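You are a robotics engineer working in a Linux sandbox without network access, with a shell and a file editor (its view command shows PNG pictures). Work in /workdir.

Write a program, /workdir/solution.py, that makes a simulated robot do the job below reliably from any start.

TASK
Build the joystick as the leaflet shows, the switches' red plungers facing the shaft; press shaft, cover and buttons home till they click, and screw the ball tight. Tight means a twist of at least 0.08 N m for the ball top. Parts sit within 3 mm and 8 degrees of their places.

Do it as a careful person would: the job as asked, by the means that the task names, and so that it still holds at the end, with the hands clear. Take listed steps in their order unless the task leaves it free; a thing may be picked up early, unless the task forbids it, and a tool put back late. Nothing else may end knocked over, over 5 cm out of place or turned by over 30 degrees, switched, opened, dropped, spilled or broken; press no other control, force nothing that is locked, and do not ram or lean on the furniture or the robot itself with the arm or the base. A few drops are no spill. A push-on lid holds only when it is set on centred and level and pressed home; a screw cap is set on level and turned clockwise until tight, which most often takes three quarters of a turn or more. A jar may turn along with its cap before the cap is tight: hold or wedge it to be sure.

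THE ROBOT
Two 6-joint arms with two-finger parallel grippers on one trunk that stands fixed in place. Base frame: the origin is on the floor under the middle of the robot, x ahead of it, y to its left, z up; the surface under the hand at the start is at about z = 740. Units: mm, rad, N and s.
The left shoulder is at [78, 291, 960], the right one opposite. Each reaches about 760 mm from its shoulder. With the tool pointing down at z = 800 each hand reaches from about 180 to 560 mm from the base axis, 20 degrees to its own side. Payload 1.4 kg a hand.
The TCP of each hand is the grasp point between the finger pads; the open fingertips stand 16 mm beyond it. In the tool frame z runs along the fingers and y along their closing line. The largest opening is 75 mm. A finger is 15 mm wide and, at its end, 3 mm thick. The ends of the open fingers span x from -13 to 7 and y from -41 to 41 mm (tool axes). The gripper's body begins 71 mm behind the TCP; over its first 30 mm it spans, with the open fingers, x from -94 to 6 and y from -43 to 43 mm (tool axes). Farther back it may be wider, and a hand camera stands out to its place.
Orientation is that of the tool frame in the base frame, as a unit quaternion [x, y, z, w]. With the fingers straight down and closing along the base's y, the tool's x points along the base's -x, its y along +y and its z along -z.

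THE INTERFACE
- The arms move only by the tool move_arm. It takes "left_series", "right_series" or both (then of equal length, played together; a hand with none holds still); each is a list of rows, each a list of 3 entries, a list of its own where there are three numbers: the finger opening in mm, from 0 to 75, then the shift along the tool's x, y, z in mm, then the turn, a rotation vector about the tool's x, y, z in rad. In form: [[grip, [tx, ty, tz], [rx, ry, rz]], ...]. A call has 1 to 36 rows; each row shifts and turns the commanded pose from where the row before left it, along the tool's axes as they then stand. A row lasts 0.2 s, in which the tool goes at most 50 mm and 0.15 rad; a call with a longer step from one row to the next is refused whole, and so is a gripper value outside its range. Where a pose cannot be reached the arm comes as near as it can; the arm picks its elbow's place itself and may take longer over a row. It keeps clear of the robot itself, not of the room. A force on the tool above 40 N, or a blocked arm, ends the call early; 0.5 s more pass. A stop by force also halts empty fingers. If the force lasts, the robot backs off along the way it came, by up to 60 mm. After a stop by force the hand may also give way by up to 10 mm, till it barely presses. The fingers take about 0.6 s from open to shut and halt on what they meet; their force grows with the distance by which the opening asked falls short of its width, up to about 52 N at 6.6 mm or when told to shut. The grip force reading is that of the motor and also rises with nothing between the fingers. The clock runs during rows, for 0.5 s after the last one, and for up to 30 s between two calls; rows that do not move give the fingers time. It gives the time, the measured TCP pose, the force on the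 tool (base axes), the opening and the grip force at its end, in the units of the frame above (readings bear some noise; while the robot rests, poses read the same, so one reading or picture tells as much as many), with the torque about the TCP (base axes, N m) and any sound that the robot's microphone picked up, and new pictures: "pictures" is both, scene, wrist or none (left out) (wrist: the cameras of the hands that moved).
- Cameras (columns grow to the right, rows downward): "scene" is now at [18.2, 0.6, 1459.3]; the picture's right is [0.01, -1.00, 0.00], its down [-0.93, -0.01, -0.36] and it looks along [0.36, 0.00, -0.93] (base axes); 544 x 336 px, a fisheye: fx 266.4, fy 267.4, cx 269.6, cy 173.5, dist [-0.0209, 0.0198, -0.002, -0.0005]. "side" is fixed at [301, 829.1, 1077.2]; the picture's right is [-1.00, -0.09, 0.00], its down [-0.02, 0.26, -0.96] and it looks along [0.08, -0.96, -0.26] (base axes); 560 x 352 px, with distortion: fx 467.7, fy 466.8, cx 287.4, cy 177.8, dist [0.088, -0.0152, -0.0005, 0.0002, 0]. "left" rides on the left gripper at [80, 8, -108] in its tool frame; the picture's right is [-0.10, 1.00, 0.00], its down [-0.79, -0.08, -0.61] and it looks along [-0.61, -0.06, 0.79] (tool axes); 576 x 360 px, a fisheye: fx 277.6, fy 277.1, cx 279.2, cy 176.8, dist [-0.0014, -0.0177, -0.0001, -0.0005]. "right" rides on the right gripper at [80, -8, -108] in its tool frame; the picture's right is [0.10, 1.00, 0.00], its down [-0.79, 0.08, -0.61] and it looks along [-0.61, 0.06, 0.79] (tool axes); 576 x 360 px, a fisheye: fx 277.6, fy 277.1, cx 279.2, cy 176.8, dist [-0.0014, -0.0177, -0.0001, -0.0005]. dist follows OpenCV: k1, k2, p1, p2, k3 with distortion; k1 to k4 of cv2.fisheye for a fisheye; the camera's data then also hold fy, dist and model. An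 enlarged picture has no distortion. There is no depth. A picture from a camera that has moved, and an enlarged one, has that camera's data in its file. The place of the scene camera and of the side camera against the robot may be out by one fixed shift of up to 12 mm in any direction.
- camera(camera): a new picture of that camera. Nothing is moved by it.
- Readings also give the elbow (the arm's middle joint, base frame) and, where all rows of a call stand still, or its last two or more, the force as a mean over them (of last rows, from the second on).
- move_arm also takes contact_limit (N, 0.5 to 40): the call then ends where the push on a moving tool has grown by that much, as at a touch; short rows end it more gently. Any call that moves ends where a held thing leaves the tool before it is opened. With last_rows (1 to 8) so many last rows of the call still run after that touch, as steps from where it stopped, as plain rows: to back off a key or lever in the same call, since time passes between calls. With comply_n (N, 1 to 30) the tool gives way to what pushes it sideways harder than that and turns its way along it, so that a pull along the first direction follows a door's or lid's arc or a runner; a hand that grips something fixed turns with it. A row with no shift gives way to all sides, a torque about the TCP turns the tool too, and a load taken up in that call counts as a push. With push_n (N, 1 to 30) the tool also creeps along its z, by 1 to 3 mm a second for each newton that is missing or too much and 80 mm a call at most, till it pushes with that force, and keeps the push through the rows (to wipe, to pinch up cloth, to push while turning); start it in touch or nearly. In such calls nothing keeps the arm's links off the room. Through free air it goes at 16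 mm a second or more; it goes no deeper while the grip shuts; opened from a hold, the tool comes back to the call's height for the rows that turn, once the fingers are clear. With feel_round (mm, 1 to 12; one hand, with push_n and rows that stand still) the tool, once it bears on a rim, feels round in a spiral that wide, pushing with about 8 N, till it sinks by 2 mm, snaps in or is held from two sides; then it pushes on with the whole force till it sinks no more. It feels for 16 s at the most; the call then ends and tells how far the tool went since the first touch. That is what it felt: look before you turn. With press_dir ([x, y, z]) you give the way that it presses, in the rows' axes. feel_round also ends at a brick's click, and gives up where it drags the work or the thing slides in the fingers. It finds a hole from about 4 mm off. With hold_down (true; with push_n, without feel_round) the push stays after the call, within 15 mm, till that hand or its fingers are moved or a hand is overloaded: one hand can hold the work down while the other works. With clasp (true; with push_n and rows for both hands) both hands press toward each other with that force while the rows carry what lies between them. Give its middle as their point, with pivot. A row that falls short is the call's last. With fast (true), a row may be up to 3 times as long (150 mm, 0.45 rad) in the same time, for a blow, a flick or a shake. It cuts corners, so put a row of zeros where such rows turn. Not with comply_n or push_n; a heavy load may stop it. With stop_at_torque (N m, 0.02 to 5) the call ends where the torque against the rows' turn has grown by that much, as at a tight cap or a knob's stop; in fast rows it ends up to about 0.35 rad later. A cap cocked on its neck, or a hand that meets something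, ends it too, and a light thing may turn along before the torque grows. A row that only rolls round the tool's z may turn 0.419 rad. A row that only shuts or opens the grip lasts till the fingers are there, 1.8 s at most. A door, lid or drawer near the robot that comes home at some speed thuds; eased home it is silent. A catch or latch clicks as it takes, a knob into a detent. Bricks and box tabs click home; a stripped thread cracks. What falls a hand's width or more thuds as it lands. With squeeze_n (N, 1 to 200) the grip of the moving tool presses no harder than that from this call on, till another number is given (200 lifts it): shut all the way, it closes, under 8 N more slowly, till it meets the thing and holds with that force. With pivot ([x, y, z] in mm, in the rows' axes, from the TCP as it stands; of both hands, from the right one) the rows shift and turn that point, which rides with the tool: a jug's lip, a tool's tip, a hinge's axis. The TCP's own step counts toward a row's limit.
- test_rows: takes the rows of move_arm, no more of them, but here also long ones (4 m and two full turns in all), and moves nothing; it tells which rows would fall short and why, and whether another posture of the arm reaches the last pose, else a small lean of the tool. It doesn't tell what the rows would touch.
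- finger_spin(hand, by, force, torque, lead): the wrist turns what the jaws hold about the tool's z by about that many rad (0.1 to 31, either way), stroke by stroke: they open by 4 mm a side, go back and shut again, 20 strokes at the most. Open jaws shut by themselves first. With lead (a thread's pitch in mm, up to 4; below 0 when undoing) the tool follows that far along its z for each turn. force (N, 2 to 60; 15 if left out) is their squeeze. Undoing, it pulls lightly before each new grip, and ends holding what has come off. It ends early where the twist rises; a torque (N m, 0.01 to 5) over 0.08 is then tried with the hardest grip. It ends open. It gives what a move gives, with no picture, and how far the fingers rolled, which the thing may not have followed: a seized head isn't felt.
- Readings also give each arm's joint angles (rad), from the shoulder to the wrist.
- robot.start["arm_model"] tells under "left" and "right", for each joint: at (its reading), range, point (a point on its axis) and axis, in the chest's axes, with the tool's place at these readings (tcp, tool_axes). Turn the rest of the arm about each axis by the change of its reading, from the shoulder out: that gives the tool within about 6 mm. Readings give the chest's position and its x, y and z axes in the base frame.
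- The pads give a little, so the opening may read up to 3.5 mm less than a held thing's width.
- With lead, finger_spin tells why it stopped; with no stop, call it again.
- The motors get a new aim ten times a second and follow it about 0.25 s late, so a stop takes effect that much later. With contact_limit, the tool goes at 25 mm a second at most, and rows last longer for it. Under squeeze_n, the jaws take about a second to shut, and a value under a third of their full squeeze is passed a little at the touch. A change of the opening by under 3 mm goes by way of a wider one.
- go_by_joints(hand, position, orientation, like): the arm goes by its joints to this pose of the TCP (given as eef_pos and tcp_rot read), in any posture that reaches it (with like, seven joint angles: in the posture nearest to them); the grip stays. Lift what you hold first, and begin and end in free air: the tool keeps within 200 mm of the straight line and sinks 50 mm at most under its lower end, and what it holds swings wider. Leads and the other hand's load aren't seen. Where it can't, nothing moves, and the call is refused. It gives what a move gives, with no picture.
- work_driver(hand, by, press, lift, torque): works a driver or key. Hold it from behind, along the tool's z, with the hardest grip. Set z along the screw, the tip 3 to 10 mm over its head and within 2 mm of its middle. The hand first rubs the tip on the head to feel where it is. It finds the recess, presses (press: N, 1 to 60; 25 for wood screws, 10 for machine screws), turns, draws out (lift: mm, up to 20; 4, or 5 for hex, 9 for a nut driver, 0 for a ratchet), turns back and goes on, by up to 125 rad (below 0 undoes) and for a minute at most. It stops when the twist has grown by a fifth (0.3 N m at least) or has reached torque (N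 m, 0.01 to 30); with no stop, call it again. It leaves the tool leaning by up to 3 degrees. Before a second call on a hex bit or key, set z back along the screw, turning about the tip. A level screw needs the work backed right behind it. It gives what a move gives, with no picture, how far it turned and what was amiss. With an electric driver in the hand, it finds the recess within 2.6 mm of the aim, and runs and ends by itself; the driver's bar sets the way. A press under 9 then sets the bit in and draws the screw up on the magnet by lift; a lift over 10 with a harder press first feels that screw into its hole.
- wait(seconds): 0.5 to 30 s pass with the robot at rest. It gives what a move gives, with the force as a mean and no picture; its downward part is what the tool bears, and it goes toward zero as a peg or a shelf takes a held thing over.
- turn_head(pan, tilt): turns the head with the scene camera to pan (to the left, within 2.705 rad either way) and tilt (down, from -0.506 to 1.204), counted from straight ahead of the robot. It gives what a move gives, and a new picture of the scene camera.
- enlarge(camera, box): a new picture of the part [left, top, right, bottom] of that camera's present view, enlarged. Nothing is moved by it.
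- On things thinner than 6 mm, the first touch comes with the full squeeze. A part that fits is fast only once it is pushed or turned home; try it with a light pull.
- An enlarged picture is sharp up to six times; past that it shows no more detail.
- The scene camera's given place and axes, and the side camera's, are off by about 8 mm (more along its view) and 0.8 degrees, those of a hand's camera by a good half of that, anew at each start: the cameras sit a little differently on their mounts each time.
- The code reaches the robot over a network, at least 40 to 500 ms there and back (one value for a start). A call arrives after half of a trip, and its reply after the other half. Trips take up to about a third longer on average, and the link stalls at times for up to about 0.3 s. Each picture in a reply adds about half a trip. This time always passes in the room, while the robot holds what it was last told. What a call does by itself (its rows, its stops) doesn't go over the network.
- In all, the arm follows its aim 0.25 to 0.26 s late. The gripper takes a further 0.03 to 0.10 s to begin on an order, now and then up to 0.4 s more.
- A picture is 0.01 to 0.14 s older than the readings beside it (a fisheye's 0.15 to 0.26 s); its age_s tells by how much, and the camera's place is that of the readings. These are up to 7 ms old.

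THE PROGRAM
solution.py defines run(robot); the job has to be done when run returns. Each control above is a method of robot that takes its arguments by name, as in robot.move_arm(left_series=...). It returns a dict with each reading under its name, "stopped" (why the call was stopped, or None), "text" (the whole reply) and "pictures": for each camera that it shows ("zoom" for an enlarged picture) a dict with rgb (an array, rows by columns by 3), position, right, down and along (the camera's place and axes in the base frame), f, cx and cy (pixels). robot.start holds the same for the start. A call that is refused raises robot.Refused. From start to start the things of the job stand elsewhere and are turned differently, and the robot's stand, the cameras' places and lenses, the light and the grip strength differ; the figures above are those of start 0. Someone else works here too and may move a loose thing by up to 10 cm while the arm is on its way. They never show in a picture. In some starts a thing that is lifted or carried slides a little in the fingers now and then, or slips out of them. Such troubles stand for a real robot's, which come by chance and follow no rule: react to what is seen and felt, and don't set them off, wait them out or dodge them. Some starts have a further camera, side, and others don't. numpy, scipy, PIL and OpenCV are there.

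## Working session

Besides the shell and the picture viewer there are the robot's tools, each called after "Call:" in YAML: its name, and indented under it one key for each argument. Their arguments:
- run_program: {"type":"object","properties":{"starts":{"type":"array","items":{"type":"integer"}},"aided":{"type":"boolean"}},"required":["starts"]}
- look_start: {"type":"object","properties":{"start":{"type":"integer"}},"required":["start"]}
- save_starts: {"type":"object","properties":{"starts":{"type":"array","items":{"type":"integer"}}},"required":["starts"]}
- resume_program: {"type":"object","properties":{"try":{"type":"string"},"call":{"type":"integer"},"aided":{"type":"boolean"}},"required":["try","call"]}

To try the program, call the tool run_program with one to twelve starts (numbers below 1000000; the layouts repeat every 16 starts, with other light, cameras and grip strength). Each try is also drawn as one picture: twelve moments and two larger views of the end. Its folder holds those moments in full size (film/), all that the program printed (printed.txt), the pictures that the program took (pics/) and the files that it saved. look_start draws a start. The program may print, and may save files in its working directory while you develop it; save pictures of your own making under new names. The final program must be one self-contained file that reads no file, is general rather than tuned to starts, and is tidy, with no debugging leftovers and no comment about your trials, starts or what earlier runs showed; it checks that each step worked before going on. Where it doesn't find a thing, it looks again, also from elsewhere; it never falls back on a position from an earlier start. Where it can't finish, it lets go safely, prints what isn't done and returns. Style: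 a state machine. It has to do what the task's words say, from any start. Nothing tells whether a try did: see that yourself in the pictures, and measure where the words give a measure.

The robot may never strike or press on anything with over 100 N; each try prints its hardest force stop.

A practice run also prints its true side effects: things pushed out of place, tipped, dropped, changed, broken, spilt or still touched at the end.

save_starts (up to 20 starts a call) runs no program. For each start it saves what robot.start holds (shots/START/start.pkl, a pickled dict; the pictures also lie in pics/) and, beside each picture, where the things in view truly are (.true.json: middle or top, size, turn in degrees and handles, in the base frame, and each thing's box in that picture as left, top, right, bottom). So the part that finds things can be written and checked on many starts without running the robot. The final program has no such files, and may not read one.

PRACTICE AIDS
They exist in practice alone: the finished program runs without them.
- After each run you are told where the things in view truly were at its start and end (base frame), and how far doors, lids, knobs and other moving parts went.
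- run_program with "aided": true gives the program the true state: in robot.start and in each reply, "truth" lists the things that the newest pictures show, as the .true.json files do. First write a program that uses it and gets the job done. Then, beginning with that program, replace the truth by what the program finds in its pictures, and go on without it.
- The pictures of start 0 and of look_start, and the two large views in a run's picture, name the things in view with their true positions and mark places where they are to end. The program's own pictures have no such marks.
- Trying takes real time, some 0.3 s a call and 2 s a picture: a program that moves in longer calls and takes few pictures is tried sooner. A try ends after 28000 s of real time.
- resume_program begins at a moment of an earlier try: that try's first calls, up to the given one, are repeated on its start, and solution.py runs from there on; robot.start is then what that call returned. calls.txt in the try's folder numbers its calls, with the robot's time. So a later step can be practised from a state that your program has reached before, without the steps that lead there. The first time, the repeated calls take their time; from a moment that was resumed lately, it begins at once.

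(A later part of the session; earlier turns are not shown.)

```bash
cd /workdir; cat src/f_plan.py src/h_eyes.py
```

```text
# ----------------------------------------------------------------------------
# Planning: which hand holds a part how, and the way there
# ----------------------------------------------------------------------------

# Leans of the hand toward where its camera looks, and what each costs.
TILTS = {0.0: 0.0, 0.2: 0.5, -0.2: 0.8, 0.38: 1.2, -0.37: 1.6, 0.55: 2.0, 0.7: 2.8, 0.82: 3.5,
         1.05: 4.5}
LIFT = 30.0
STROKE_GAP = 48.0
OWN_FRONT = 150.0  # the robot's own mounting plate ends here; it would also block the camera
OWN_PLATE = np.mgrid[OWN_FRONT:OWN_FRONT + 1, -390:391:15, 830:921:15].reshape(3, -1).T


@dataclass
class Plan:
    part: Thing
    hand: str
    hold: Hold
    grasp: np.ndarray  # the tool in the part's frame
    target: np.ndarray  # where the part is to go
    cost: float
    relay: bool = False  # the target is a spot on the bench


@dataclass
class Stroke:
    hand: str
    first: np.ndarray  # the tool's pose at its start, from the ball's centre
    angle: float
    cost: float


class Clutter:
    """All that a hand has to keep clear of."""

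    def __init__(self, world, skip=None):
        points, margins = [OWN_PLATE], [np.zeros(len(OWN_PLATE))]
        for thing in world.things:
            carrier = thing.host or thing
            if carrier.pose is not None and skip not in (thing, carrier):
                points.append(apply(thing.place, thing.kind.shape.skin))
                margins.append(np.full(len(points[-1]), carrier.kind.margin * world.caution))
        self.points, self.margins = np.concatenate(points), np.concatenate(margins)

    def room(self, tool, gap, load=()):
        """The least distance from the gripper and from the solids it carries."""
        local = apply(inverse(tool), self.points)
        near = (np.abs(local - [0, 0, -80]) < [150, 130, 210]).all(1)
        solids = [*HAND_SOLIDS, *finger_solids(round(gap)), *load]
        return (outside(local[near], solids) - self.margins[near]).min(initial=50)

    def opening(self, tool, width):
        """The finger gap that is best for coming down round a part, and the room it leaves."""
        choices = [(width + 2 * play, min(self.room(shifted(tool, UP * up), width + 2 * play)
                                          for up in (0, 15, 35)), play) for play in (8, 5, 3)]
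        return max(choices, key=lambda choice: min(choice[1] + 1, choice[2]))[:2]


def strain(world, hand, tools):
    """The cost of tool poses: high near the joints' limits, endless beyond them."""
    q = world.readings(hand, tools)
    slack = joint_slack(q)
    cost = 3 * np.clip(0.3 - slack, 0, None).sum(-1) + 0.1 * abs(q[..., 5]) + 0.5 * abs(q[..., 1])
    ahead = (tools @ [-WRIST_TO_TCP[0], 0, -110, 1])[..., 0] - OWN_FRONT
    cost += 0.03 * np.clip(115 - ahead, 0, None)
    return np.where((slack.min(-1) > 0.07) & (ahead > 75), cost, np.inf)


def near_body(tool):
    return tool[2, 3] < 930 and apply(tool, gripper_corners(40))[:, 0].min() < OWN_FRONT + 110


def blindness(grasp):
    """The cost of holding the cover so that the camera cannot see past its edge."""
    beyond = (np.abs(apply(grasp, CAMERA)[:2]) - COVER.shape.skin[:, :2].max(0)).max()
    return 0.2 * np.clip(20 - beyond, 0, 18)


@lru_cache
def grasps_of(kind, skews):
    """Every grasp that leaves the hand clear of the part itself and of the table."""
    found = []
    for hold, skew in product(kind.holds, (0.0, *skews)):
        hold = replace(hold, skew=skew, cost=hold.cost + 4 * abs(skew))
        solids = HAND_SOLIDS + finger_solids(round(hold.spread + 6))
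        for yaw, (tilt, cost) in product(hold.yaws, TILTS.items()):
            grasp = hold.grasp(yaw, tilt)
            lift = max(0, 1.5 - apply(grasp, gripper_corners(hold.width))[:, 2].min())
            grasp = shifted(grasp, UP * lift)
            if lift < 2.5 and outside(apply(inverse(grasp), kind.shape.skin), solids).min() > 0:
                found.append((hold, grasp, cost + hold.cost + (kind is COVER and blindness(grasp))))
    holds, grasps, costs = zip(*found)
    return holds, np.array(grasps), np.array(costs)


def turned(kind, at):
    """All the poses in which a part looks as it does in this one."""
    period = kind.period or math.pi / 12
    return [at @ pose(yaw=k * period) for k in range(round(2 * math.pi / period))]


def strains(world, tools, rise):
    """For each hand, the cost of tool poses from which it must be able to rise so far."""
    return np.array([np.maximum(strain(world, hand, tools),
                                strain(world, hand, shifted(tools, UP * rise)) / 2)
                     for hand in SIDES])


class Grips:
    """The ways to take hold of a thing, with their costs for each hand."""

    def __init__(self, world, thing, skews=()):
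        self.world, self.thing, self.clutter = world, thing, Clutter(world, thing)
        self.holds, self.grasps, self.costs = grasps_of(thing.kind, skews)
        self.tools, self.confinements = None, {}

    def at(self, place, rise=LIFT):
        self.tools = place @ self.grasps
        self.costs = self.costs + strains(self.world, self.tools, rise)
        for k in np.flatnonzero(np.isfinite(self.costs).any(0)):
            self.costs[:, k] += self.crowding(self.tools[k], self.holds[k].spread)
        return self

    def only(self, hand, hold, grasp):
        self.holds, self.grasps = [hold], grasp[None]
        self.costs = np.array([[0 if side == hand else np.inf] for side in SIDES])
        return self

    def crowding(self, tool, width):
        room = self.clutter.opening(tool, width)[1]
        return np.inf if room < 0 else 0.15 * max(0, 9 - room)

    def confinement(self, arm, k):
        if self.tools is not None and (arm, k) not in self.confinements:
            self.confinements[arm, k] = arm.confinement(self.tools[k])
        return self.confinements.get((arm, k), 0.0)

    def table(self, targets, rise=LIFT, twist=0.0):
        """The cost, by hand, target and grasp, of bringing the thing to the targets."""
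        able = np.isfinite(self.costs).any(0)
        table = np.full((len(SIDES), len(targets), len(able)), np.inf)
        ends = [strains(self.world, (targets @ pose(yaw=-turn))[:, None] @ self.grasps[able], rise)
                for turn in {0.0, twist / 2, twist}]
        table[..., able] = self.costs[:, None, able] + np.max(ends, 0)
        return table

    def plan(self, targets, rise=LIFT, twist=0.0, extras=0.0):
        """The cheapest plan, or None; extras are further costs of the targets."""
        table = self.table(np.array(targets), rise, twist) + np.reshape(extras, (-1, 1))
        best, found = None, 0
        for _ in range(600):
            side, target, k = np.unravel_index(table.argmin(), table.shape)
            cost, table[side, target, k] = table[side, target, k], np.inf
            if cost == np.inf or best and (cost > best.cost - 0.2 or found > 25):
                break
            arm, tool = self.world.arms[list(SIDES)[side]], targets[target] @ self.grasps[k]
            if self.confinement(arm, k) == np.inf:
                table[side, :, k] = np.inf
                continue
            bar = best.cost if best else np.inf
            cost += self.confinement(arm, k) + self.crowding(tool, self.holds[k].spread)
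            found += cost < np.inf
            if cost < bar and (cost := cost + arm.confinement(tool)) < bar:
                best = Plan(self.thing, arm.hand, self.holds[k], self.grasps[k], targets[target],
                            cost)
        return best


def cheapest(plans):
    return min(filter(None, plans), key=lambda plan: plan.cost, default=None)


def depth_in(outline, points):
    """How far the points lie inside the convex hull of an outline; below zero outside it."""
    return -outside(points, [hull(outline[:, :2])])


def free_spots(world, thing, near, avoid=()):
    """Poses on the bench where a thing can be set down, and what each costs."""
    grid = np.mgrid[280:521:24, -300:301:24].reshape(2, -1).T.astype(float)
    radius = thing.kind.radius
    room = cKDTree(Clutter(world, thing).points[:, :2]).query(grid)[0] - radius
    for outline in avoid:
        room = np.minimum(room, -depth_in(outline, grid) - radius)
    good = (room > 8) & (depth_in(world.bench, grid) > 0.8 * radius + 15)
    cost = 0.04 * np.clip(40 - room, 0, None) + np.linalg.norm(grid - near[:2], axis=1) / 400
    yaws = np.arange(12) * math.pi / 6
    spots = [pose([*spot, TABLE], yaw=yaw) for spot in grid[good] for yaw in yaws]
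    return np.reshape(spots, (-1, 4, 4)), np.repeat(cost[good], len(yaws))


class Planner:
    """Plans the next move of a part toward the seat of a step."""

    def __init__(self, world, step):
        self.world, self.step = world, step
        self.seat = world.the(BASE).pose @ shifted(step.seat, UP * step.drop)

    def to_seat(self, grips):
        kind = self.step.kind
        return grips.plan(turned(kind, self.seat), self.step.clear - self.step.drop, kind.twist)

    def to_bench(self, grips, near, avoid=()):
        """Sets the part down where it can be taken up again for its seat."""
        spots, costs = free_spots(self.world, grips.thing, near, avoid)
        onward = Grips(self.world, grips.thing).at(self.seat, self.step.clear - self.step.drop)
        costs = costs + onward.table(spots).min((0, 2))
        plan = grips.plan(spots, extras=costs)
        return plan and replace(plan, relay=True)

    def best(self, parts, steps):
        """Straight to the seat where that is easy, else by way of the bench; None if no way."""
        plan = cheapest(map(self.direct, parts))
        if plan is None or plan.cost > 4.5 and not self.step.relays:
            plan = (cheapest(map(self.relay, parts)) or plan
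                    or cheapest(self.clearing(part, steps) for part in parts))
        return plan

    def direct(self, part):
        return self.to_seat(Grips(self.world, part).at(part.place))

    def relay(self, part, avoid=()):
        if part.kind is SHAFT:
            return None
        grips = Grips(self.world, part, part.kind.skews).at(part.place)
        return self.to_bench(grips, part.place[:3, 3], avoid)

    def clearing(self, part, steps):
        """Moves another part out of the way of the hand."""
        for other in self.world.standing():
            near = min(norm((other.pose - at)[:2, 3]) for at in (part.place, self.seat))
            if other is part or not other.kind.holds or near > 150 + other.kind.radius:
                continue
            stood, other.pose = other.pose, None
            plan = self.direct(part) or self.relay(part)
            other.pose = stood
            if plan:
                avoid = [apply(at @ plan.grasp, gripper_corners(60))
                         for at in (part.place, plan.target)]
                step = next(step for step in steps if step.kind is other.kind and not step.done)
                if plan := Planner(self.world, step).relay(other, avoid):
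                    return plan
        return None


def swung(tool, centre, angle):
    """The pose turned clockwise about the upright line through a point."""
    return pose(centre, yaw=-angle) @ pose(-centre) @ tool


def turning_room(world, hand, tool, centre, angles):
    """For each angle, whether the open hand can be swung so far round the ball."""
    tools = np.array([swung(tool, centre, angle) for angle in angles])
    clutter = Clutter(world, world.the(BALL))
    costs = np.max([strain(world, hand, shifted(tools, UP * up)) for up in (-7, 10)], 0)
    return [cost < np.inf and clutter.room(shifted(at, UP * -7), STROKE_GAP) > 4
            for cost, at in zip(costs, tools)]


def best_stroke(world, centre):
    """The longest easy stroke round the ball, or None."""
    angles, strokes = np.arange(140) * math.pi / 35, []
    for hand, (tilt, cost) in product(SIDES, TILTS.items()):
        grasp, run = shifted(BALL.holds[0].grasp(0, tilt), -np.array(BALL_CENTRE)), 0
        room = turning_room(world, hand, shifted(grasp, centre), centre, angles[:70])
        for angle, free in zip(angles, room + room):
            run = run + 1 if free else 0
            span = (run - 1) * angles[1]
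            used = min(0.88 * span, 2.7)
            if used > 0.25:
                first = swung(grasp, np.zeros(3), angle - (span + used) / 2)
                strokes.append(Stroke(hand, first, used, 0.25 * cost - used - 0.05 * span))
    return cheapest(strokes)


def raised(side, q, height):
    """The arm's posture with the TCP straight above, as near as the joints allow."""
    tool = forward(side, q)
    tool[2, 3] = max(tool[2, 3], height)
    inward = (swivel_point(side) - tool[:3, 3]) * [0.01, 0.01, 0]
    while np.isnan(q := joints_for(side, tool)).any():
        tool = shifted(tool, inward)
    return within_limits(q, 0.03)


def route(world, hand, start, goal, gap, load, floor):
    """Joint angles that lead straight up, across above everything, and straight down."""
    side, clutter = SIDES[hand], Clutter(world)
    ends = [forward(side, q)[2, 3] for q in (start, goal)]

    def room(level):
        a, b = raised(side, start, level), raised(side, goal, level)
        step = jacobian(side, (a + b) / 2) @ (b - a)
        path = np.linspace(a, b, 2 + int(norm(step[:3]) / 15 + norm(step[3:]) / 0.15))
        return min(clutter.room(forward(side, q + world.joint_errors(hand, q)), gap, load)
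                   for q in path)

    levels = np.arange(max(floor, min(ends)), max(*ends, 960) + 1, 20)
    level = next((z for z in levels if room(z) > 16), None) or max(levels, key=room)
    up, down = ([raised(side, q, z) for z in np.arange(level, end, -25)]
                for q, end in zip((start, goal), ends))
    return up[::-1] + down + [goal]
# ----------------------------------------------------------------------------
# Looking
# ----------------------------------------------------------------------------


class Eyes:
    def __init__(self, robot, world):
        self.robot, self.world = robot, world

    def scan_from_head(self):
        scene = self.robot.turn_head(pan=0.0, tilt=1.05)["pictures"]["scene"]
        back = inverse(camera_pose(scene))
        boxes = [zoom_box(scene, apply(back, [x, y, TABLE]), 0.22)
                 for x, y in product((290, 570), (-270, 10, 290))]
        picture = top_view([self.robot.enlarge(camera="scene", box=box)["pictures"]["zoom"]
                            for box in boxes])
        view = View("scene", picture, picture.read)
        Survey(self.world, view).whole()
        log("survey", view, [(t.shape, Fit(self.world.expect(view, t)[0])) for t in self.world.standing()], [t.kind.name for t in self.world.missing()])  #D

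    def scan_from_hand(self, arm):
        ahead = (arm.tool @ [-30, 0, 240, 1])[0]
        tiles = [arm.enlarge([ahead, arm.tool[1, 3] + aside, TABLE], 150) for aside in (-230, 0, 230)]
        view = arm.as_view(top_view(tiles))
        Survey(self.world, view).partial()
        log("survey", view, [(t.shape, Fit(self.world.expect(view, t)[0])) for t in self.world.standing()], [t.kind.name for t in self.world.missing()])  #D

    def see(self, view, thing, least=GOOD_FIT):
        """Where a standing thing is according to this view, unless the hand's load hides it."""
        world, picture = self.world, view.picture
        own, expected = picture.blockers, world.expect(view, thing)[0]
        if world.arms[view.camera].load and len(picture.visible_edges(thing.shape, expected)[0]) < 30:
            return thing.pose
        picture.blockers = own + placed(world.solids_near(thing), inverse(world.camera(view)))
        fit = world.find(view, thing)
        if fit.score < least + 0.15:
            moved = world.find(view, thing, 5, 0.1 if thing.kind.period else 0)
            if moved.score > max(fit.score + 0.12, GOOD_FIT + 0.1):
                world.doubt(thing, 5, 0.1)
                fit = moved
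        log("see", view, [(thing.shape, fit)], thing.kind.name, round(fit.score, 2), fit.count, difference(world.camera(view) @ fit.pose, thing.pose) * DEG)  #D
        if fit.score < least:
            raise Trouble(f"the {thing.kind.name} is not where it was")
        seen = world.learn(view, thing, thing.shape, fit)
        picture.blockers = own
        return seen

    def see_load(self, arm, view):
        """Measure how the held part sits in the fingers, and let it hide what is behind it."""
        kind, picture, base = arm.load.kind, view.picture, self.world.the(BASE)
        own, tool = picture.blockers, self.world.expect(view, None)[0]
        if base.pose is not None and kind is not COVER:
            picture.blockers = own + placed(base.shape.solids, self.world.expect(view, base)[0])
        expected = tool @ arm.held
        fit = max((self.fit_load(picture, kind, tool, tool @ held, arm.measured)
                   for held in (arm.held, *arm.alternatives)), key=lambda fit: fit.score)
        arm.alternatives = []
        log("load", view, [(kind.shape, fit)], kind.name, fit.score, fit.count, difference(inverse(tool) @ fit.pose, arm.held) * DEG)  #D
        if fit.count < 60 or arm.measured and 0.35 < fit.score < GOOD_FIT:
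            fit = Fit(expected)
        elif fit.score < 0.45:
            raise Trouble(f"the {kind.name} is not seen in the fingers")
        arm.held, arm.measured = inverse(tool) @ fit.pose, arm.measured or fit.score > 0.75
        picture.blockers = own + placed(kind.shape.solids, fit.pose)

    @staticmethod
    def fit_load(picture, kind, tool, expected, measured):
        """The part sits as expected unless it clearly fits better slid, or askew in the jaws."""
        def within(shift, turn, more=0.0):
            lever = np.eye(6)
            lever[:3, 3:] = np.cross(np.eye(3), apply(tool, [0, 0, 10]) - expected[:3, 3])
            spread = lever @ spread_of(tool, shift, turn) @ lever.T + more
            return picture.search(kind.shape, expected, spread, expected[:3, 2], kind.period, 6)

        if measured:
            fit = within([0.4, 0.3, 0.15], [0.004] * 3)
            slid = within([3, 0.5, 4], [0.01, 0.07, 0.04])
            log("slid", None, [], fit.score, slid.score, difference(inverse(tool) @ slid.pose, inverse(tool) @ expected) * DEG)  #D
            return slid if slid.score > max(fit.score + 0.12, 0.72) else fit
        fit = within([1.2, 0.5, 0.25], [0.01, 0.015, 0.015])
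        slid = within([3, 0.5, 4], [0.01, 0.025, 0.04])
        log("slid", None, [], fit.score, slid.score, difference(inverse(tool) @ slid.pose, inverse(tool) @ expected) * DEG)  #D
        deeper = abs(difference(slid.pose, expected)[:3] @ tool[:3, 2])
        if slid.score > fit.score + (0.04 if deeper > 2.2 else 0.1):
            fit = slid
        if fit.score < 0.65 and kind.period:
            askew = within([3, 1, 3], [0.01] * 3, spread_of(expected, [0] * 3, [0, 0, 0.3]))
            fit = askew if askew.score > fit.score + 0.1 else fit
        return fit

    def see_seated(self, view, part, seat):
        """The pose, in the base's frame, of a part that should be on a seat; None if unseen."""
        base, kind, picture = part.host, part.kind, view.picture
        own, back = picture.blockers, inverse(self.world.camera(view))
        picture.blockers = own + placed(kind.shape.solids, back @ base.pose @ seat)
        frame = self.see(view, base, 0.4)
        frame = inverse(self.world.camera(view)) @ frame
        picture.blockers = own + placed(base.kind.shape.solids, frame)
        for rider in base.riders:
            if rider is not part:
                picture.blockers += placed(rider.kind.shape.solids, frame @ rider.seat)
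        spread = spread_of(frame, [0.6, 0.6, 4], [0.03, 0.03, 0.03])
        fit = picture.search(kind.shape, frame @ seat, spread, frame[:3, 2], kind.period)
        log("seated", view, [(kind.shape, fit)], kind.name, fit.score, fit.count, difference(inverse(frame) @ fit.pose, seat) * DEG)  #D
        return inverse(frame) @ fit.pose if fit.score > 0.45 else None
```

```bash
cd /workdir; cat src/g_arm.py; cat src/b_kin.py
```

```text
# ----------------------------------------------------------------------------
# An arm with its gripper and camera
# ----------------------------------------------------------------------------

# Ways to shake the joints loose; the later ones serve where the robot's body is in the way.
DITHERS = [FRICTION * signs * size for size in (1, 0.6, 0.3, 0)
           for signs in ([1, 1, -1, -1, -1, 1], [-1, 1, -1, -1, 1, -1])]
MOST_GIVE = 0.15  # rad by which a joint may be held off its aim


class Trouble(Exception):
    """A step did not go as planned."""


class Outdated(Trouble):
    """A closer look shows that the plan no longer fits."""


class Arm:
    def __init__(self, robot, world, hand):
        self.robot, self.world, self.hand, self.side = robot, world, hand, SIDES[hand]
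        world.arms[hand] = self
        self.take(robot.start)
        self.aim, self.grip, self.droop = self.q, 75.0, np.zeros(6)
        self.whole = robot.start["pictures"][hand]
        self.mount = inverse(forward(self.side, self.q)) @ camera_pose(self.whole)
        self.load = self.held = None
        self.parked = self.tied = False
        self.alternatives = []  # other ways in which the load may sit in the fingers
        self.measured = False  # a clear picture has shown how the load sits

    def take(self, reply):
        self.reply = reply
        self.q = read_joints(self.hand, reply)
        self.gap = reply[self.hand + "_finger_gap"]
        self.force = np.array(reply[self.hand + "_wrist_force"])
        self.torque = np.array(reply[self.hand + "_torque"])
        self.world.listen(reply)

    @property
    def tool(self):
        return forward(self.side, self.q + self.world.joint_errors(self.hand, self.q))

    def joints(self, tool):
        q = self.world.readings(self.hand, tool)
        if not q[2] > JOINT_LOW[2] - 0.01:
            raise Trouble("a pose is out of reach")
        return q

    def reaches(self, tool):
        return joint_slack(self.world.readings(self.hand, tool)).min() > 0.04

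    def aimed(self, q, force=0.0):
        """The command that brings the joints to q, bearing the load and pushing down so hard."""
        weight = self.load.kind.weight if self.load else 0.0
        return q + self.droop + (weight - force) * jacobian(self.side, q)[2] / STIFFNESS

    def strength(self):
        """The hardest push down that the soft joints give in this posture."""
        return MOST_GIVE / np.abs(jacobian(self.side, self.q)[2] / STIFFNESS).max()

    def leg(self, start, end, stride, count=1):
        """The fewest rows that lead from one set of joint angles to another."""
        tools = [forward(self.side, q) for q in np.linspace(start, end, count + 1)]
        steps = [inverse(a) @ b for a, b in zip(tools, tools[1:])]
        rows = [[self.grip, step[:3, 3].tolist(), rotvec(step[:3, :3]).tolist()] for step in steps]
        excess = max(max(norm(shift) / 45, norm(turn) / 0.14) for _, shift, turn in rows) / stride
        return rows if excess <= 1 else self.leg(start, end, stride, math.ceil(count * excess))

    def rows(self, aims, stride=1):
        aims = [self.aim, *within_limits(aims)]
        return [row for a, b in zip(aims, aims[1:]) for row in self.leg(a, b, stride)]

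    def allows(self, aims):
        """Whether the robot will follow these joint angles without meeting its own body."""
        if not any(near_body(forward(self.side, q)) for q in aims):
            return True
        series = {self.hand + "_series": self.rows(aims, 3)[:36]}
        return "fall short" not in self.world.listen(self.robot.test_rows(**series))["text"]

    def confinement(self, tool):
        """The cost of how close the robot's body is to the way down to a pose.

        The arm that is at work would be in the other's way, so it tries the mirror image."""
        if not near_body(tool):
            return 0.0
        arm = next((arm for arm in self.world.arms.values() if not arm.parked), self)
        mirror = 1 if arm is self else np.array([-1, 1, 1, 1, -1, -1])
        for margin, cost in ((16, 0.0), (10, 1.0), (4, 3.5)):
            q = self.world.readings(self.hand, shifted(tool, [-margin, 0, -3])) * mirror
            if np.isfinite(q).all():
                down = [raised(arm.side, q, tool[2, 3] + up) for up in (200, 70, 50, 30, 15, -3)]
                if arm.allows([raised(arm.side, arm.aim, 950), *down]):
                    return cost
        return np.inf

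    def play_first(self, choices):
        """Play the first of these ways that the robot allows."""
        for aims in choices:
            if self.allows(aims):
                return self.play(aims)
        raise Trouble("the robot's body is in the way")

    def play(self, aims):
        """Command these joint angles one after the other."""
        rows, self.aim = self.rows(aims), within_limits(aims[-1])
        for first in range(0, len(rows), 36):
            self.arrive(self.robot.move_arm(**{self.hand + "_series": rows[first:first + 36]}))

    def arrive(self, reply):
        self.take(reply)
        if reply["stopped"] or "out of reach" in reply["text"]:
            self.aim, self.droop = self.q, np.zeros(6)
            raise Trouble(reply["stopped"] or "the arm fell short")

    def go_by_joints(self, aim):
        """Rows are relative and their small errors add up; this command is absolute."""
        read = forward(self.side, aim)
        reply = self.robot.go_by_joints(
            hand=self.hand, position=read[:3, 3].tolist(),
            orientation=Rotation.from_matrix(read[:3, :3]).as_quat().tolist(),
            like=[float(angle) for angle in self.reply[self.hand + "_joint angles"]])
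        self.aim = aim
        self.arrive(reply)

    def line(self, tool, count):
        """Joint angles in so many steps along the straight line to a pose."""
        start = self.tool
        step = difference(tool, start)
        return np.array([self.joints(nudged(start, step * (k + 1) / count)) for k in range(count)])

    def travel(self, tool, grip=None):
        """Go to a pose over all that is in the way, and stay till the arm has come to rest."""
        self.parked = False
        load = placed([self.load.shape.envelope], self.held) if self.load else ()
        self.grip = self.grip if grip is None else grip
        goal, gap = self.joints(tool), max(self.gap, self.grip)
        paths = (route(self.world, self.hand, self.q, goal, gap, load, floor) for floor in (0, 900))
        self.play_first([self.aimed(q) for q in path + [goal]] for path in paths)
        with suppress(self.robot.Refused):
            self.go_by_joints(self.aim)
        self.play([self.aim])

    def ease(self, tool, speed=2.5, learn=True):
        """Go straight to a pose; a dying dither keeps friction from holding the joints back."""
        step = difference(tool, self.tool)
        path = self.line(tool, max(5, math.ceil(norm(step[:3]) / speed + norm(step[3:]) / 0.05)))
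        sizes = [2.0] * (len(path) - 2) + [1.8, 1.6, 1.4, 1.2, 1.0, 0.7, 0, 0]
        aims = np.array([self.aimed(path[min(k, len(path) - 1)]) for k in range(len(sizes))])
        sizes = sizes * (-1.0) ** np.arange(len(sizes), 0, -1)
        self.play_first(aims + np.outer(sizes, dither) for dither in DITHERS)
        miss = difference(self.tool, tool)
        if learn:
            if norm(miss[:3]) > 11:
                raise Trouble("something holds the hand back")
            droop = self.droop + 0.3 * (path[-1] - self.q)
            self.droop = np.clip(droop, -FRICTION / 2, FRICTION / 2)
        return miss

    def push(self, tool, force):
        """Push straight down with a force, the tool being at about this pose."""
        aim = self.aimed(self.joints(tool), force)
        self.play_first([*np.linspace(self.aim, aim, 4)[1:],
                         *(aim + np.outer([1.6, -1.6, 1.4, -1.2, 0.8, 0], dither))]
                        for dither in DITHERS)

    def set_grip(self, grip):
        self.grip = float(np.clip(grip, 0, 75))
        self.play([self.aim] * 3)

    def swing(self, tool, centre, start, end, force):
        """Turn a pose about the upright through a point, leading each joint by its friction."""
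        angles = np.linspace(start, end, math.ceil(abs(end - start) / 0.125) + 1)
        path = np.array([self.joints(swung(tool, centre, angle)) for angle in angles])
        rates = np.gradient(path, abs(angles[1] - start), axis=0)
        lead = 0.7 * FRICTION * np.clip(rates / 0.03, -1, 1)
        self.play([self.aimed(q, force) + ahead for q, ahead in zip(path[1:], lead[1:])])

    def has(self, hold):
        """Whether the fingers' gap is that of this hold."""
        return hold.width - 4.5 < self.gap < hold.spread + 2.5

    def take_hold(self, part, place, hold):
        self.set_grip(0)
        log("grip", None, [], self.gap, hold.width)  #D
        part.lose()
        if not self.has(hold):
            raise Trouble(f"the fingers did not get the {part.kind.name}")
        held = inverse(self.tool) @ place
        self.load, self.held = part, shifted(held, [0, -apply(held, hold.point)[1], 0])
        squared = self.held @ pose(hold.point, yaw=hold.skew) @ inverse(pose(hold.point))
        self.alternatives = [squared] if hold.skew else []
        part.held, self.measured = True, False

    def tug(self):
        """Whether the held part is fast: the hand does not follow a light pull."""
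        low = self.tool
        self.ease(shifted(low, UP * 8), learn=False)
        log("pull", None, [], difference(self.tool, low)[:3], self.force)  #D
        return self.tool[2, 3] < low[2, 3] + 4

    def let_go(self, grip):
        """Stop pushing, then open."""
        self.play([self.q + self.droop])
        if self.load:
            self.load.held, self.load = False, None
        self.set_grip(grip)

    def withdraw(self):
        """Rise straight out of the work, as far as the arm can."""
        tool = self.tool
        top = max(0, TABLE + 135 + (self.load.kind.height if self.load else 0) - tool[2, 3])
        for rise, ahead in product(np.linspace(top, 0, 8)[:-1], (0, 20, 50)):
            above = shifted(tool, [ahead, 0, rise])
            if rise > 5 and self.reaches(above) and self.allows(self.line(above, 6)):
                return self.ease(above, 6, learn=False)

    def park(self):
        home = hand_down([230, 430 * self.side, 950])
        if not self.parked:
            if self.world.standing():
                self.travel(home)
            else:
                self.go_by_joints(self.joints(home))
            self.parked = True

    def calibrate(self):
        """Learn how the camera sits from where it sees the fingers."""
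        for grip, radius in ((75, 62), (36, 42)):
            self.set_grip(grip)
            view = self.view(apply(self.tool, [0, 0, 8]), radius)
            view.picture.blockers = []
            shape = finger_outline(self.gap)
            expected, _, spread = self.world.expect(view, None)
            fit = view.picture.search(shape, expected, spread, expected[:3, 2], tries=8)
            log("calibrate", view, [(shape, fit)], self.hand, fit.score)  #D
            if fit.score > GOOD_FIT:
                self.world.learn(view, None, shape, fit)

    def enlarge(self, point, radius):
        trim = self.world.trims[self.hand][:6]
        direction = apply(inverse(self.tool @ nudged(self.mount, trim)), point)
        box = zoom_box(self.whole, direction, radius / norm(direction))
        return self.world.listen(self.robot.enlarge(camera=self.hand, box=box))["pictures"]["zoom"]

    def view(self, point, radius):
        """An enlarged picture round a point."""
        return self.as_view(Picture(self.enlarge(point, radius)))

    def as_view(self, picture):
        """A picture just taken, with the fingers marked as hiding things."""
        trim = self.world.trims[self.hand][:6]
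        turn = forward(self.side, self.q)[:3, :3].T @ picture.read[:3, :3]
        mount = pose(self.mount[:3, 3], turn)
        picture.blockers = placed(finger_solids(round(self.gap)), inverse(nudged(mount, trim)))
        return View(self.hand, picture, mount, self.q)
# ----------------------------------------------------------------------------
# Arm geometry. Joints: swivel, shoulder, elbow, wrist pitch, wrist side, roll
# ----------------------------------------------------------------------------

SIDES = {"left": 1, "right": -1}
UPPER_ARM, FOREARM, WRIST = 264.0, (245.0, 60.0), 74.0
WRIST_TO_TCP = np.array([44.0, 0.0, 166.3])
FLIP = np.diag([-1.0, 1.0, -1.0])
JOINT_LOW = np.array([-1.6, -1.0, 0.45, -1.535, -1.5, -2.059])
JOINT_HIGH = np.array([1.6, 2.05, 3.0, 1.535, 1.5, 2.059])
STIFFNESS = np.array([80.0, 80.0, 80.0, 10.0, 10.0, 10.0]) * 1000  # N mm per rad
FRICTION = np.array([6, 14, 11, 8, 9, 7]) * 1e-3  # rad by which a joint trails its aim


def swivel_point(side):
    return np.array([60.0, 300.0 * side, 960.0])


def chain(side, q):
    """The tool's pose, and a point on each joint's axis with that axis."""
    swivel = rot(UP * q[0])
    across = swivel[:, 1]
    shoulder = swivel_point(side) + 20 * swivel[:, 0]
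    elbow = shoulder + rot(across * q[1]) @ UP * UPPER_ARM
    fore = rot(across * (q[1] + q[2] - math.pi / 2)) @ swivel
    pitch = elbow + fore @ [FOREARM[0], 0, FOREARM[1]]
    link = rot(across * (q[1] + q[2] + q[3] - math.pi)) @ swivel
    wrist = pitch - link[:, 2] * WRIST
    hand = link @ rot([q[4], 0, 0])
    tool = hand @ rot(UP * q[5]) @ FLIP
    points = np.array([swivel_point(side), shoulder, elbow, pitch, wrist, wrist])
    axes = np.array([UP, across, across, across, link[:, 0], hand[:, 2]])
    return pose(wrist + tool @ WRIST_TO_TCP, tool), points, axes


def forward(side, q):
    return chain(side, q)[0]


def jacobian(side, q):
    tool, points, axes = chain(side, q)
    return np.r_[np.cross(axes, tool[:3, 3] - points).T, axes.T]


def joints_for(side, tool):
    """The elbow-up joint angles of tool poses; NaN for those that are too far away."""
    wrist = tool[..., :3, 3] - tool[..., :3, :3] @ WRIST_TO_TCP - swivel_point(side)
    x, y, z = np.moveaxis(wrist, -1, 0)
    swivel = np.arctan2(y, x)
    m = np.moveaxis(tool[..., :3, :3] @ FLIP, (-2, -1), (0, 1))
    ahead = np.cos(swivel) * m[0] + np.sin(swivel) * m[1]
    across = np.cos(swivel) * m[1] - np.sin(swivel) * m[0]
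    pitch = np.arctan2(ahead[2], m[2, 2])
    out = np.hypot(x, y) - 20 + WRIST * np.sin(pitch)
    up = z + WRIST * np.cos(pitch)
    fore = math.hypot(*FOREARM)
    cosine = (out ** 2 + up ** 2 - UPPER_ARM ** 2 - fore ** 2) / (2 * UPPER_ARM * fore)
    bend = np.arccos(np.where(np.abs(cosine) < 1, cosine, np.nan))
    shoulder = np.arctan2(out, up) - np.arctan2(fore * np.sin(bend), UPPER_ARM + fore * cosine)
    elbow = bend + math.atan2(FOREARM[1], FOREARM[0])
    return np.stack([swivel, shoulder, elbow, pitch + math.pi - shoulder - elbow,
                     -np.arcsin(np.clip(across[2], -1, 1)), np.arctan2(across[0], across[1])], -1)


def joint_slack(q):
    """How far each joint is from its limits; a nearly straight elbow counts as nearer."""
    return np.minimum((q - JOINT_LOW) * [1, 1, 0.4, 1, 1, 1], JOINT_HIGH - q)


def within_limits(q, slack=0.005):
    return np.clip(q, JOINT_LOW + slack, JOINT_HIGH - slack)


def hand_down(position, yaw=0.0, tilt=0.0):
    """Fingers down, the camera looking along yaw; tilt leans the fingertips that way."""
    return pose(position, rot(UP * yaw) @ rot([0, -tilt, 0]) @ FLIP)


def read_joints(hand, reply):
    """Joint angles from a reply, sharpened by the finer reading of the TCP's place."""
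    side = SIDES[hand]
    a = reply[hand + "_joint angles"]
    q = np.array([-side * a[0], a[1], a[3], a[4], side * (a[5] - math.pi / 2), side * a[6]])
    lever = jacobian(side, q)[:3]
    miss = np.array(reply[hand + "_eef_pos"]) - forward(side, q)[:3, 3]
    return q + lever.T @ np.linalg.solve(lever @ lever.T + np.eye(3) * 150 ** 2, miss)


# ----------------------------------------------------------------------------
# The gripper, in the tool frame
# ----------------------------------------------------------------------------

TIP = 16.0
CAMERA = (80.0, 0.0, -108.0)
# Sections through a finger: z, its back edge's x, its inner and its outer face's y.
FINGER = [(TIP, -5.5, 0, 2.8), (-12, -31, 0.7, 7.6), (-37, -54, 2.1, 18), (-52, -98, 3, 26),
          (-71, -98, 3, 26)]


def box(xs, ys, zs):
    return np.array([[x, y, z] for x in xs for y in ys for z in zs], float)


HAND_BOXES = [box((-98, 8), (-46, 46), (-57, -112)), box((-80, -8), (-36, 36), (-112, -280)),
              box((0, 96), (-22, 22), (-93, -124))]
HAND_SOLIDS = [hull(corners) for corners in HAND_BOXES]


@lru_cache
def finger_solids(gap):
    return [hull([[x, side * (gap / 2 + y), z] for z, back, *faces in pair
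                  for x in (back, 5.3) for y in faces])
            for side in (1, -1) for pair in zip(FINGER, FINGER[1:])]


def gripper_corners(gap):
    return np.concatenate(HAND_BOXES + [box((back, 5.3), (-gap / 2 - y, gap / 2 + y), [z])
                                        for z, back, _, y in FINGER])


def finger_outline(gap):
    """The edges of the fingers that the hand's own camera sees against the table."""
    shape = Shape(1.0)
    for side in (1, -1):
        for corners in ([(4.88, 3.18, 13), (5.0, 7.55, -12), (5.1, 14.96, -30)],
                        [(4.87, 0.6, 15.3), (4.87, 2.2, 15.3)], [(3, 0, 15.3), (-4.1, 0, 15.3)],
                        [(-6.1, 0, 15), (-16.8, -0.08, 3), (-34.9, 1.02, -17)]):
            shape.spacing = max(0.4, norm(np.subtract(corners[0], corners[1])) / 14)
            shape.lines([(x, side * (gap / 2 + y), z) for x, y, z in corners])
    return shape
```

```bash
cd /workdir; sed -n 1,290p src/i_job.py
```

```text
# ----------------------------------------------------------------------------
# The job: a state machine in which each state returns the next one
# ----------------------------------------------------------------------------

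PATIENCE = 6  # troubles that one step may have
THREAD = 6.0  # the length of the ball's thread, at 1 mm a turn
FORCES = (4, 8, 12, 17, 23)  # N, tried in turn on a part that has to click
TIGHT = 0.17  # N m beyond the running torque


@dataclass(eq=False)
class Step:
    name: str
    kind: Kind
    seat: np.ndarray  # in the base's frame
    catches: tuple  # heights above the seat at which the part can catch on something
    clear: float  # the height above the seat at which it is brought in
    drop: float = 0.0  # the height above the seat at which it is let go
    clicks: bool = False
    done: bool = False
    troubles: int = 0
    relays: int = 0
    regripped: bool = False
    doubted: bool = False  # one look has missed the part in its seat


def leaflet_steps():
    return [*[Step(f"switch {k + 1}", SWITCH, seat, (9.5,), 26)
              for k, seat in enumerate(SWITCH_SEATS)],
            Step("shaft", SHAFT, pose([*AXIS, 13]), (11.5,), 36, clicks=True),
            Step("ring", RING, pose([*AXIS, SOCKET_TOP]), (78.5, 68.5), 94, drop=11),
            Step("cover", COVER, pose([0, 0, 12]), (58, 15), 120, clicks=True),
            *[Step(f"button {k + 1}", BUTTON, pose([*hole, 28]), (18,), 34, drop=5, clicks=True)
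              for k, hole in enumerate(BUTTON_HOLES)],
            Step("sleeve", SLEEVE, pose([*AXIS, 61]), (42, 32), 58),
            Step("ball", BALL, pose([*AXIS, 95]), (8,), 24, drop=THREAD)]


class Job:
    def __init__(self, robot):
        self.robot, self.world = robot, World()
        self.eyes = Eyes(robot, self.world)
        self.arms = {hand: Arm(robot, self.world, hand) for hand in SIDES}
        self.base, self.steps = self.world.the(BASE), leaflet_steps()
        self.world.the(SHAFT).sit(self.world.the(HOLDER), SHAFT_IN_HOLDER)
        self.arm = self.plan = self.stroke = None
        self.seat = self.goal = pose()  # the part's seat in the base's frame, and as last seen
        self.catches, self.attempts = [], 0
        self.turned, self.torques = 0.0, []

    @property
    def step(self):
        return next((step for step in self.steps if not step.done), None)

    @property
    def resting(self):
        """The part that was left in its seat and is not yet known to be home."""
        return next(iter(self.base.riders[sum(step.done for step in self.steps):]), None)

    def run(self, state):
        while state:
            checkpoint(self, state)  #D
            try:
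                state = state()
            except (Trouble, self.robot.Refused, np.linalg.LinAlgError) as trouble:
                print(f"Trouble in {state.__name__}: {trouble}")
                state = self.after_trouble(state, trouble)
        undone = [step.name for step in self.steps if not step.done]
        print("Not done: " + ", ".join(undone) if undone else "The joystick is built.")

    def after_trouble(self, state, trouble):
        if state == self.finish:
            return None
        if self.step is None or state == self.give_up:
            return self.finish
        self.step.troubles += 1
        if self.step.troubles > PATIENCE:
            return self.give_up
        return self.choose if isinstance(trouble, Outdated) else self.recover

    # -- helpers --

    def use(self, arm):
        for other in self.arms.values():
            if other is not arm:
                other.park()
        self.arm = arm
        return arm

    def loose_parts(self):
        return [part for part in self.world.all(self.step.kind)
                if part.host is not self.base and (part.host or part).pose is not None]

    def present_grip(self, arm):
        return Grips(self.world, arm.load).only(arm.hand, self.plan.hold, inverse(arm.held))

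    def headroom(self):
        """How far the open hand has to rise to be clear of the part and of its seat."""
        step, part = self.step, self.plan.part
        shaft = step.catches[0] - step.drop if part.kind is RING and part.host else 0
        return max(part.kind.height - self.plan.hold.point[2], shaft) + 21

    def look_at_seat(self, radius=60):
        """Measure the held part and its seat in one picture."""
        arm, kind = self.arm, self.step.kind
        middle = apply(arm.tool @ arm.held, UP * kind.height / 3)
        view = arm.view(middle, max(radius, kind.radius + 15))
        self.eyes.see_load(arm, view)
        self.goal = self.eyes.see(view, self.base, 0.4 if kind is COVER else 0.5) @ self.seat

    def miss(self):
        return difference(self.arm.tool @ self.arm.held, self.goal)

    def above_seat(self, height, aside=(0, 0)):
        """The tool's pose that has the held part so high above its seat."""
        return shifted(self.goal, [*aside, height]) @ inverse(self.arm.held)

    def clicked(self):
        return self.step.clicks and self.world.click

    def press(self, tool):
        """Push harder and harder till the part clicks, as far as the arm's posture allows."""
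        for force in FORCES:
            if self.clicked() or force > max(FORCES[0], self.arm.strength()):
                break
            self.arm.push(tool, force)
            log("press", None, [], force, difference(self.arm.tool, tool) * DEG, self.arm.force)  #D

    def let_go(self):
        arm = self.arm
        arm.let_go(Clutter(self.world, arm.load).opening(arm.tool, self.plan.hold.spread)[0])
        arm.ease(shifted(arm.tool, UP * self.headroom()), 5, learn=False)

    def leave(self):
        """Let go of the part in its seat."""
        short = max(0, self.miss()[2] - self.step.drop)
        self.arm.load.sit(self.base, shifted(self.seat, UP * short))
        self.world.doubt(self.base, 1.0, 0.01)
        self.let_go()

    def get_clear(self):
        """Rise out of the work; the hand keeps its part unless that is gone or fast in the base."""
        arm = self.arm
        if arm is None or arm.parked:
            return
        if arm.load and not arm.load.host and arm.has(self.plan.hold):
            miss = self.miss()
            if norm(miss[:2]) < 20 and miss[2] < self.step.catches[0] + 3 and arm.tug():
                self.leave()
        elif arm.load or arm.grip < arm.gap - 2:
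            arm.let_go(arm.gap + 12)
        arm.withdraw()

    # -- states: getting to know the bench --

    def prepare(self):
        for arm in self.arms.values():
            arm.park()
            arm.calibrate()
        return self.survey

    def survey(self):
        for arm in self.arms.values():
            arm.park()
        self.eyes.scan_from_head()
        return self.look_around

    def look_around(self):
        """Look with the hands' cameras for what the head did not find."""
        for (x, z, tilt), arm in product(((300, 1000, 0.0), (440, 960, 0.4)), self.arms.values()):
            if any(not thing.kind.rough for thing in self.world.missing()):
                self.use(arm).travel(hand_down([x, 190 * arm.side, z], 0, tilt),
                                     None if arm.load else 75)
                self.eyes.scan_from_hand(arm)
        if self.base.pose is None:
            raise Trouble("the base is not found")
        return self.sight

    def sight(self):
        """Each arm looks at a thing from high above, which ties it to the head's view."""
        for arm in self.arms.values():
            if not arm.tied:
                root = swivel_point(arm.side)
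                thing = min((thing for thing in self.world.standing() if not thing.kind.rough),
                            key=lambda thing: abs(norm(thing.pose[:2, 3] - root[:2]) - 380)
                            + {BASE: 0, COVER: 100}.get(thing.kind, 200))
                away = (thing.pose[:3, 3] - root) * [1, 1, 0]
                stand = root + away * min(1, 400 / norm(away)) + UP * -70
                tilt = np.clip((norm(away) - 450) / 400, 0, 0.5)
                self.use(arm).travel(hand_down(stand, math.atan2(away[1], away[0]), tilt), 75)
                self.eyes.see(arm.view(thing.pose[:3, 3], thing.kind.radius + 35), thing)
                arm.tied = True
        return self.choose

    # -- states: taking a part --

    def choose(self):
        step = self.step
        if step is None:
            return self.finish
        if any(arm.load for arm in self.arms.values()):
            return self.choose_again
        if self.resting:
            return self.reach_ball if step.kind is BALL else self.revisit
        planner, parts = Planner(self.world, step), self.loose_parts()
        if not parts:
            raise Trouble(f"no {step.kind.name} is found")
        for caution in (1.0, 0.4):
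            self.world.caution = caution
            if plan := planner.best(parts, self.steps):
                break
        if plan is None or plan.relay and step.relays > 4:
            raise Trouble(f"no hand can bring the {step.kind.name} to its place")
        self.plan = plan
        log("plan", None, [], step.name, plan.part.kind.name, plan.hand, plan.hold.point, round(math.asin(-plan.grasp[2, 0]), 2), round(plan.cost, 2), plan.part.place[:3, 3], plan.relay, plan.hold.skew, self.world.caution)  #D
        return self.fetch

    def choose_again(self):
        """With a part still in the hand: try its seat anew, or set it down for a fresh hold."""
        arm = self.use(self.arms[self.plan.hand])
        planner = Planner(self.world, self.step)
        grips = self.present_grip(arm)
        onward = arm.load.kind is self.step.kind and planner.to_seat(grips)
        if arm.load.kind is SHAFT:
            onward = onward or self.plan
        elif not onward or self.step.troubles % 2 == 0:
            onward = planner.to_bench(grips, self.base.pose[:3, 3]) or onward
        if not onward:
            raise Trouble(f"there is no place for the {arm.load.kind.name}")
        self.plan = onward
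        return self.set_down if onward.relay else self.carry

    def fetch(self):
        plan, part = self.plan, self.plan.part
        arm, carrier = self.use(self.arms[plan.hand]), part.host or part
        planned, grasp = part.place, plan.grasp
        gap = Clutter(self.world, part).opening(planned @ grasp, plan.hold.spread)[0]
        above = self.headroom() + 3
        arm.travel(shifted(planned @ grasp, UP * above), min(75, gap + 16))
        arm.grip = gap
        for border, height in ((28, above - 10), (12, 0)):
            self.eyes.see(arm.view(part.place[:3, 3], carrier.kind.radius + border), carrier)
            if (abs(wrap(heading(part.place) - heading(planned))) > 0.3 or not all(
                    arm.reaches(shifted(part.place @ grasp, UP * up)) for up in (0, 20))):
                raise Outdated(f"the {part.kind.name} stands otherwise than was planned for")
            miss = arm.ease(shifted(part.place @ grasp, UP * height))
        log("down", None, [], miss * DEG, arm.droop * 1e3)  #D
        for _ in range(2):
            if np.abs(miss[:3]).max() > 1.3:
                miss = arm.ease(part.place @ grasp)
                log("down", None, [], miss * DEG, arm.droop * 1e3)  #D
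        if np.abs(miss[:3]).max() > 5:
            raise Trouble(f"the fingers do not get round the {part.kind.name}")
        arm.take_hold(part, part.place, plan.hold)
        arm.play([arm.aimed(q) for q in arm.line(shifted(arm.tool, UP * 20), 4)])
        return self.set_down if plan.relay else self.carry

    def set_down(self):
        arm, target = self.arm, self.plan.target
        part = arm.load
        arm.travel(shifted(target, UP * 20) @ inverse(arm.held))
        self.eyes.see_load(arm, arm.view((arm.tool @ arm.held)[:3, 3], part.kind.radius + 28))
        arm.ease(shifted(target, UP * -1) @ inverse(arm.held), learn=False)
        arm.push(target @ inverse(arm.held), 1.5)
        stands = arm.tool @ arm.held
        self.world.put(part, pose([*stands[:2, 3], TABLE], yaw=heading(stands)), 3, 0.1)
        self.let_go()
        self.step.relays += 1
        self.eyes.see(arm.view(part.pose[:3, 3], part.kind.radius + 28), part)
        return self.choose

    # -- states: fitting a part --

    def carry(self):
        arm, step = self.arm, self.step
        self.seat = min(turned(step.kind, step.seat), key=lambda seat: abs(wrap(
            heading(self.base.pose @ seat) - heading(self.plan.target))))
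        self.goal = self.base.pose @ self.seat
        self.catches, self.attempts, self.world.click = list(step.catches), 0, False
        if step.kind is COVER:
            return self.peer
        arm.travel(self.above_seat(step.clear))
        self.look_at_seat()
        return self.align

    def peer(self):
        """The cover will hide the base, so look at that from a little to one side."""
        arm, over = self.arm, self.above_seat(self.step.clear)
        facing = heading(over @ pose(matrix=FLIP))
        asides = [shifted(over, rot(UP * (facing + turn)) @ [far, 0, 0])
```

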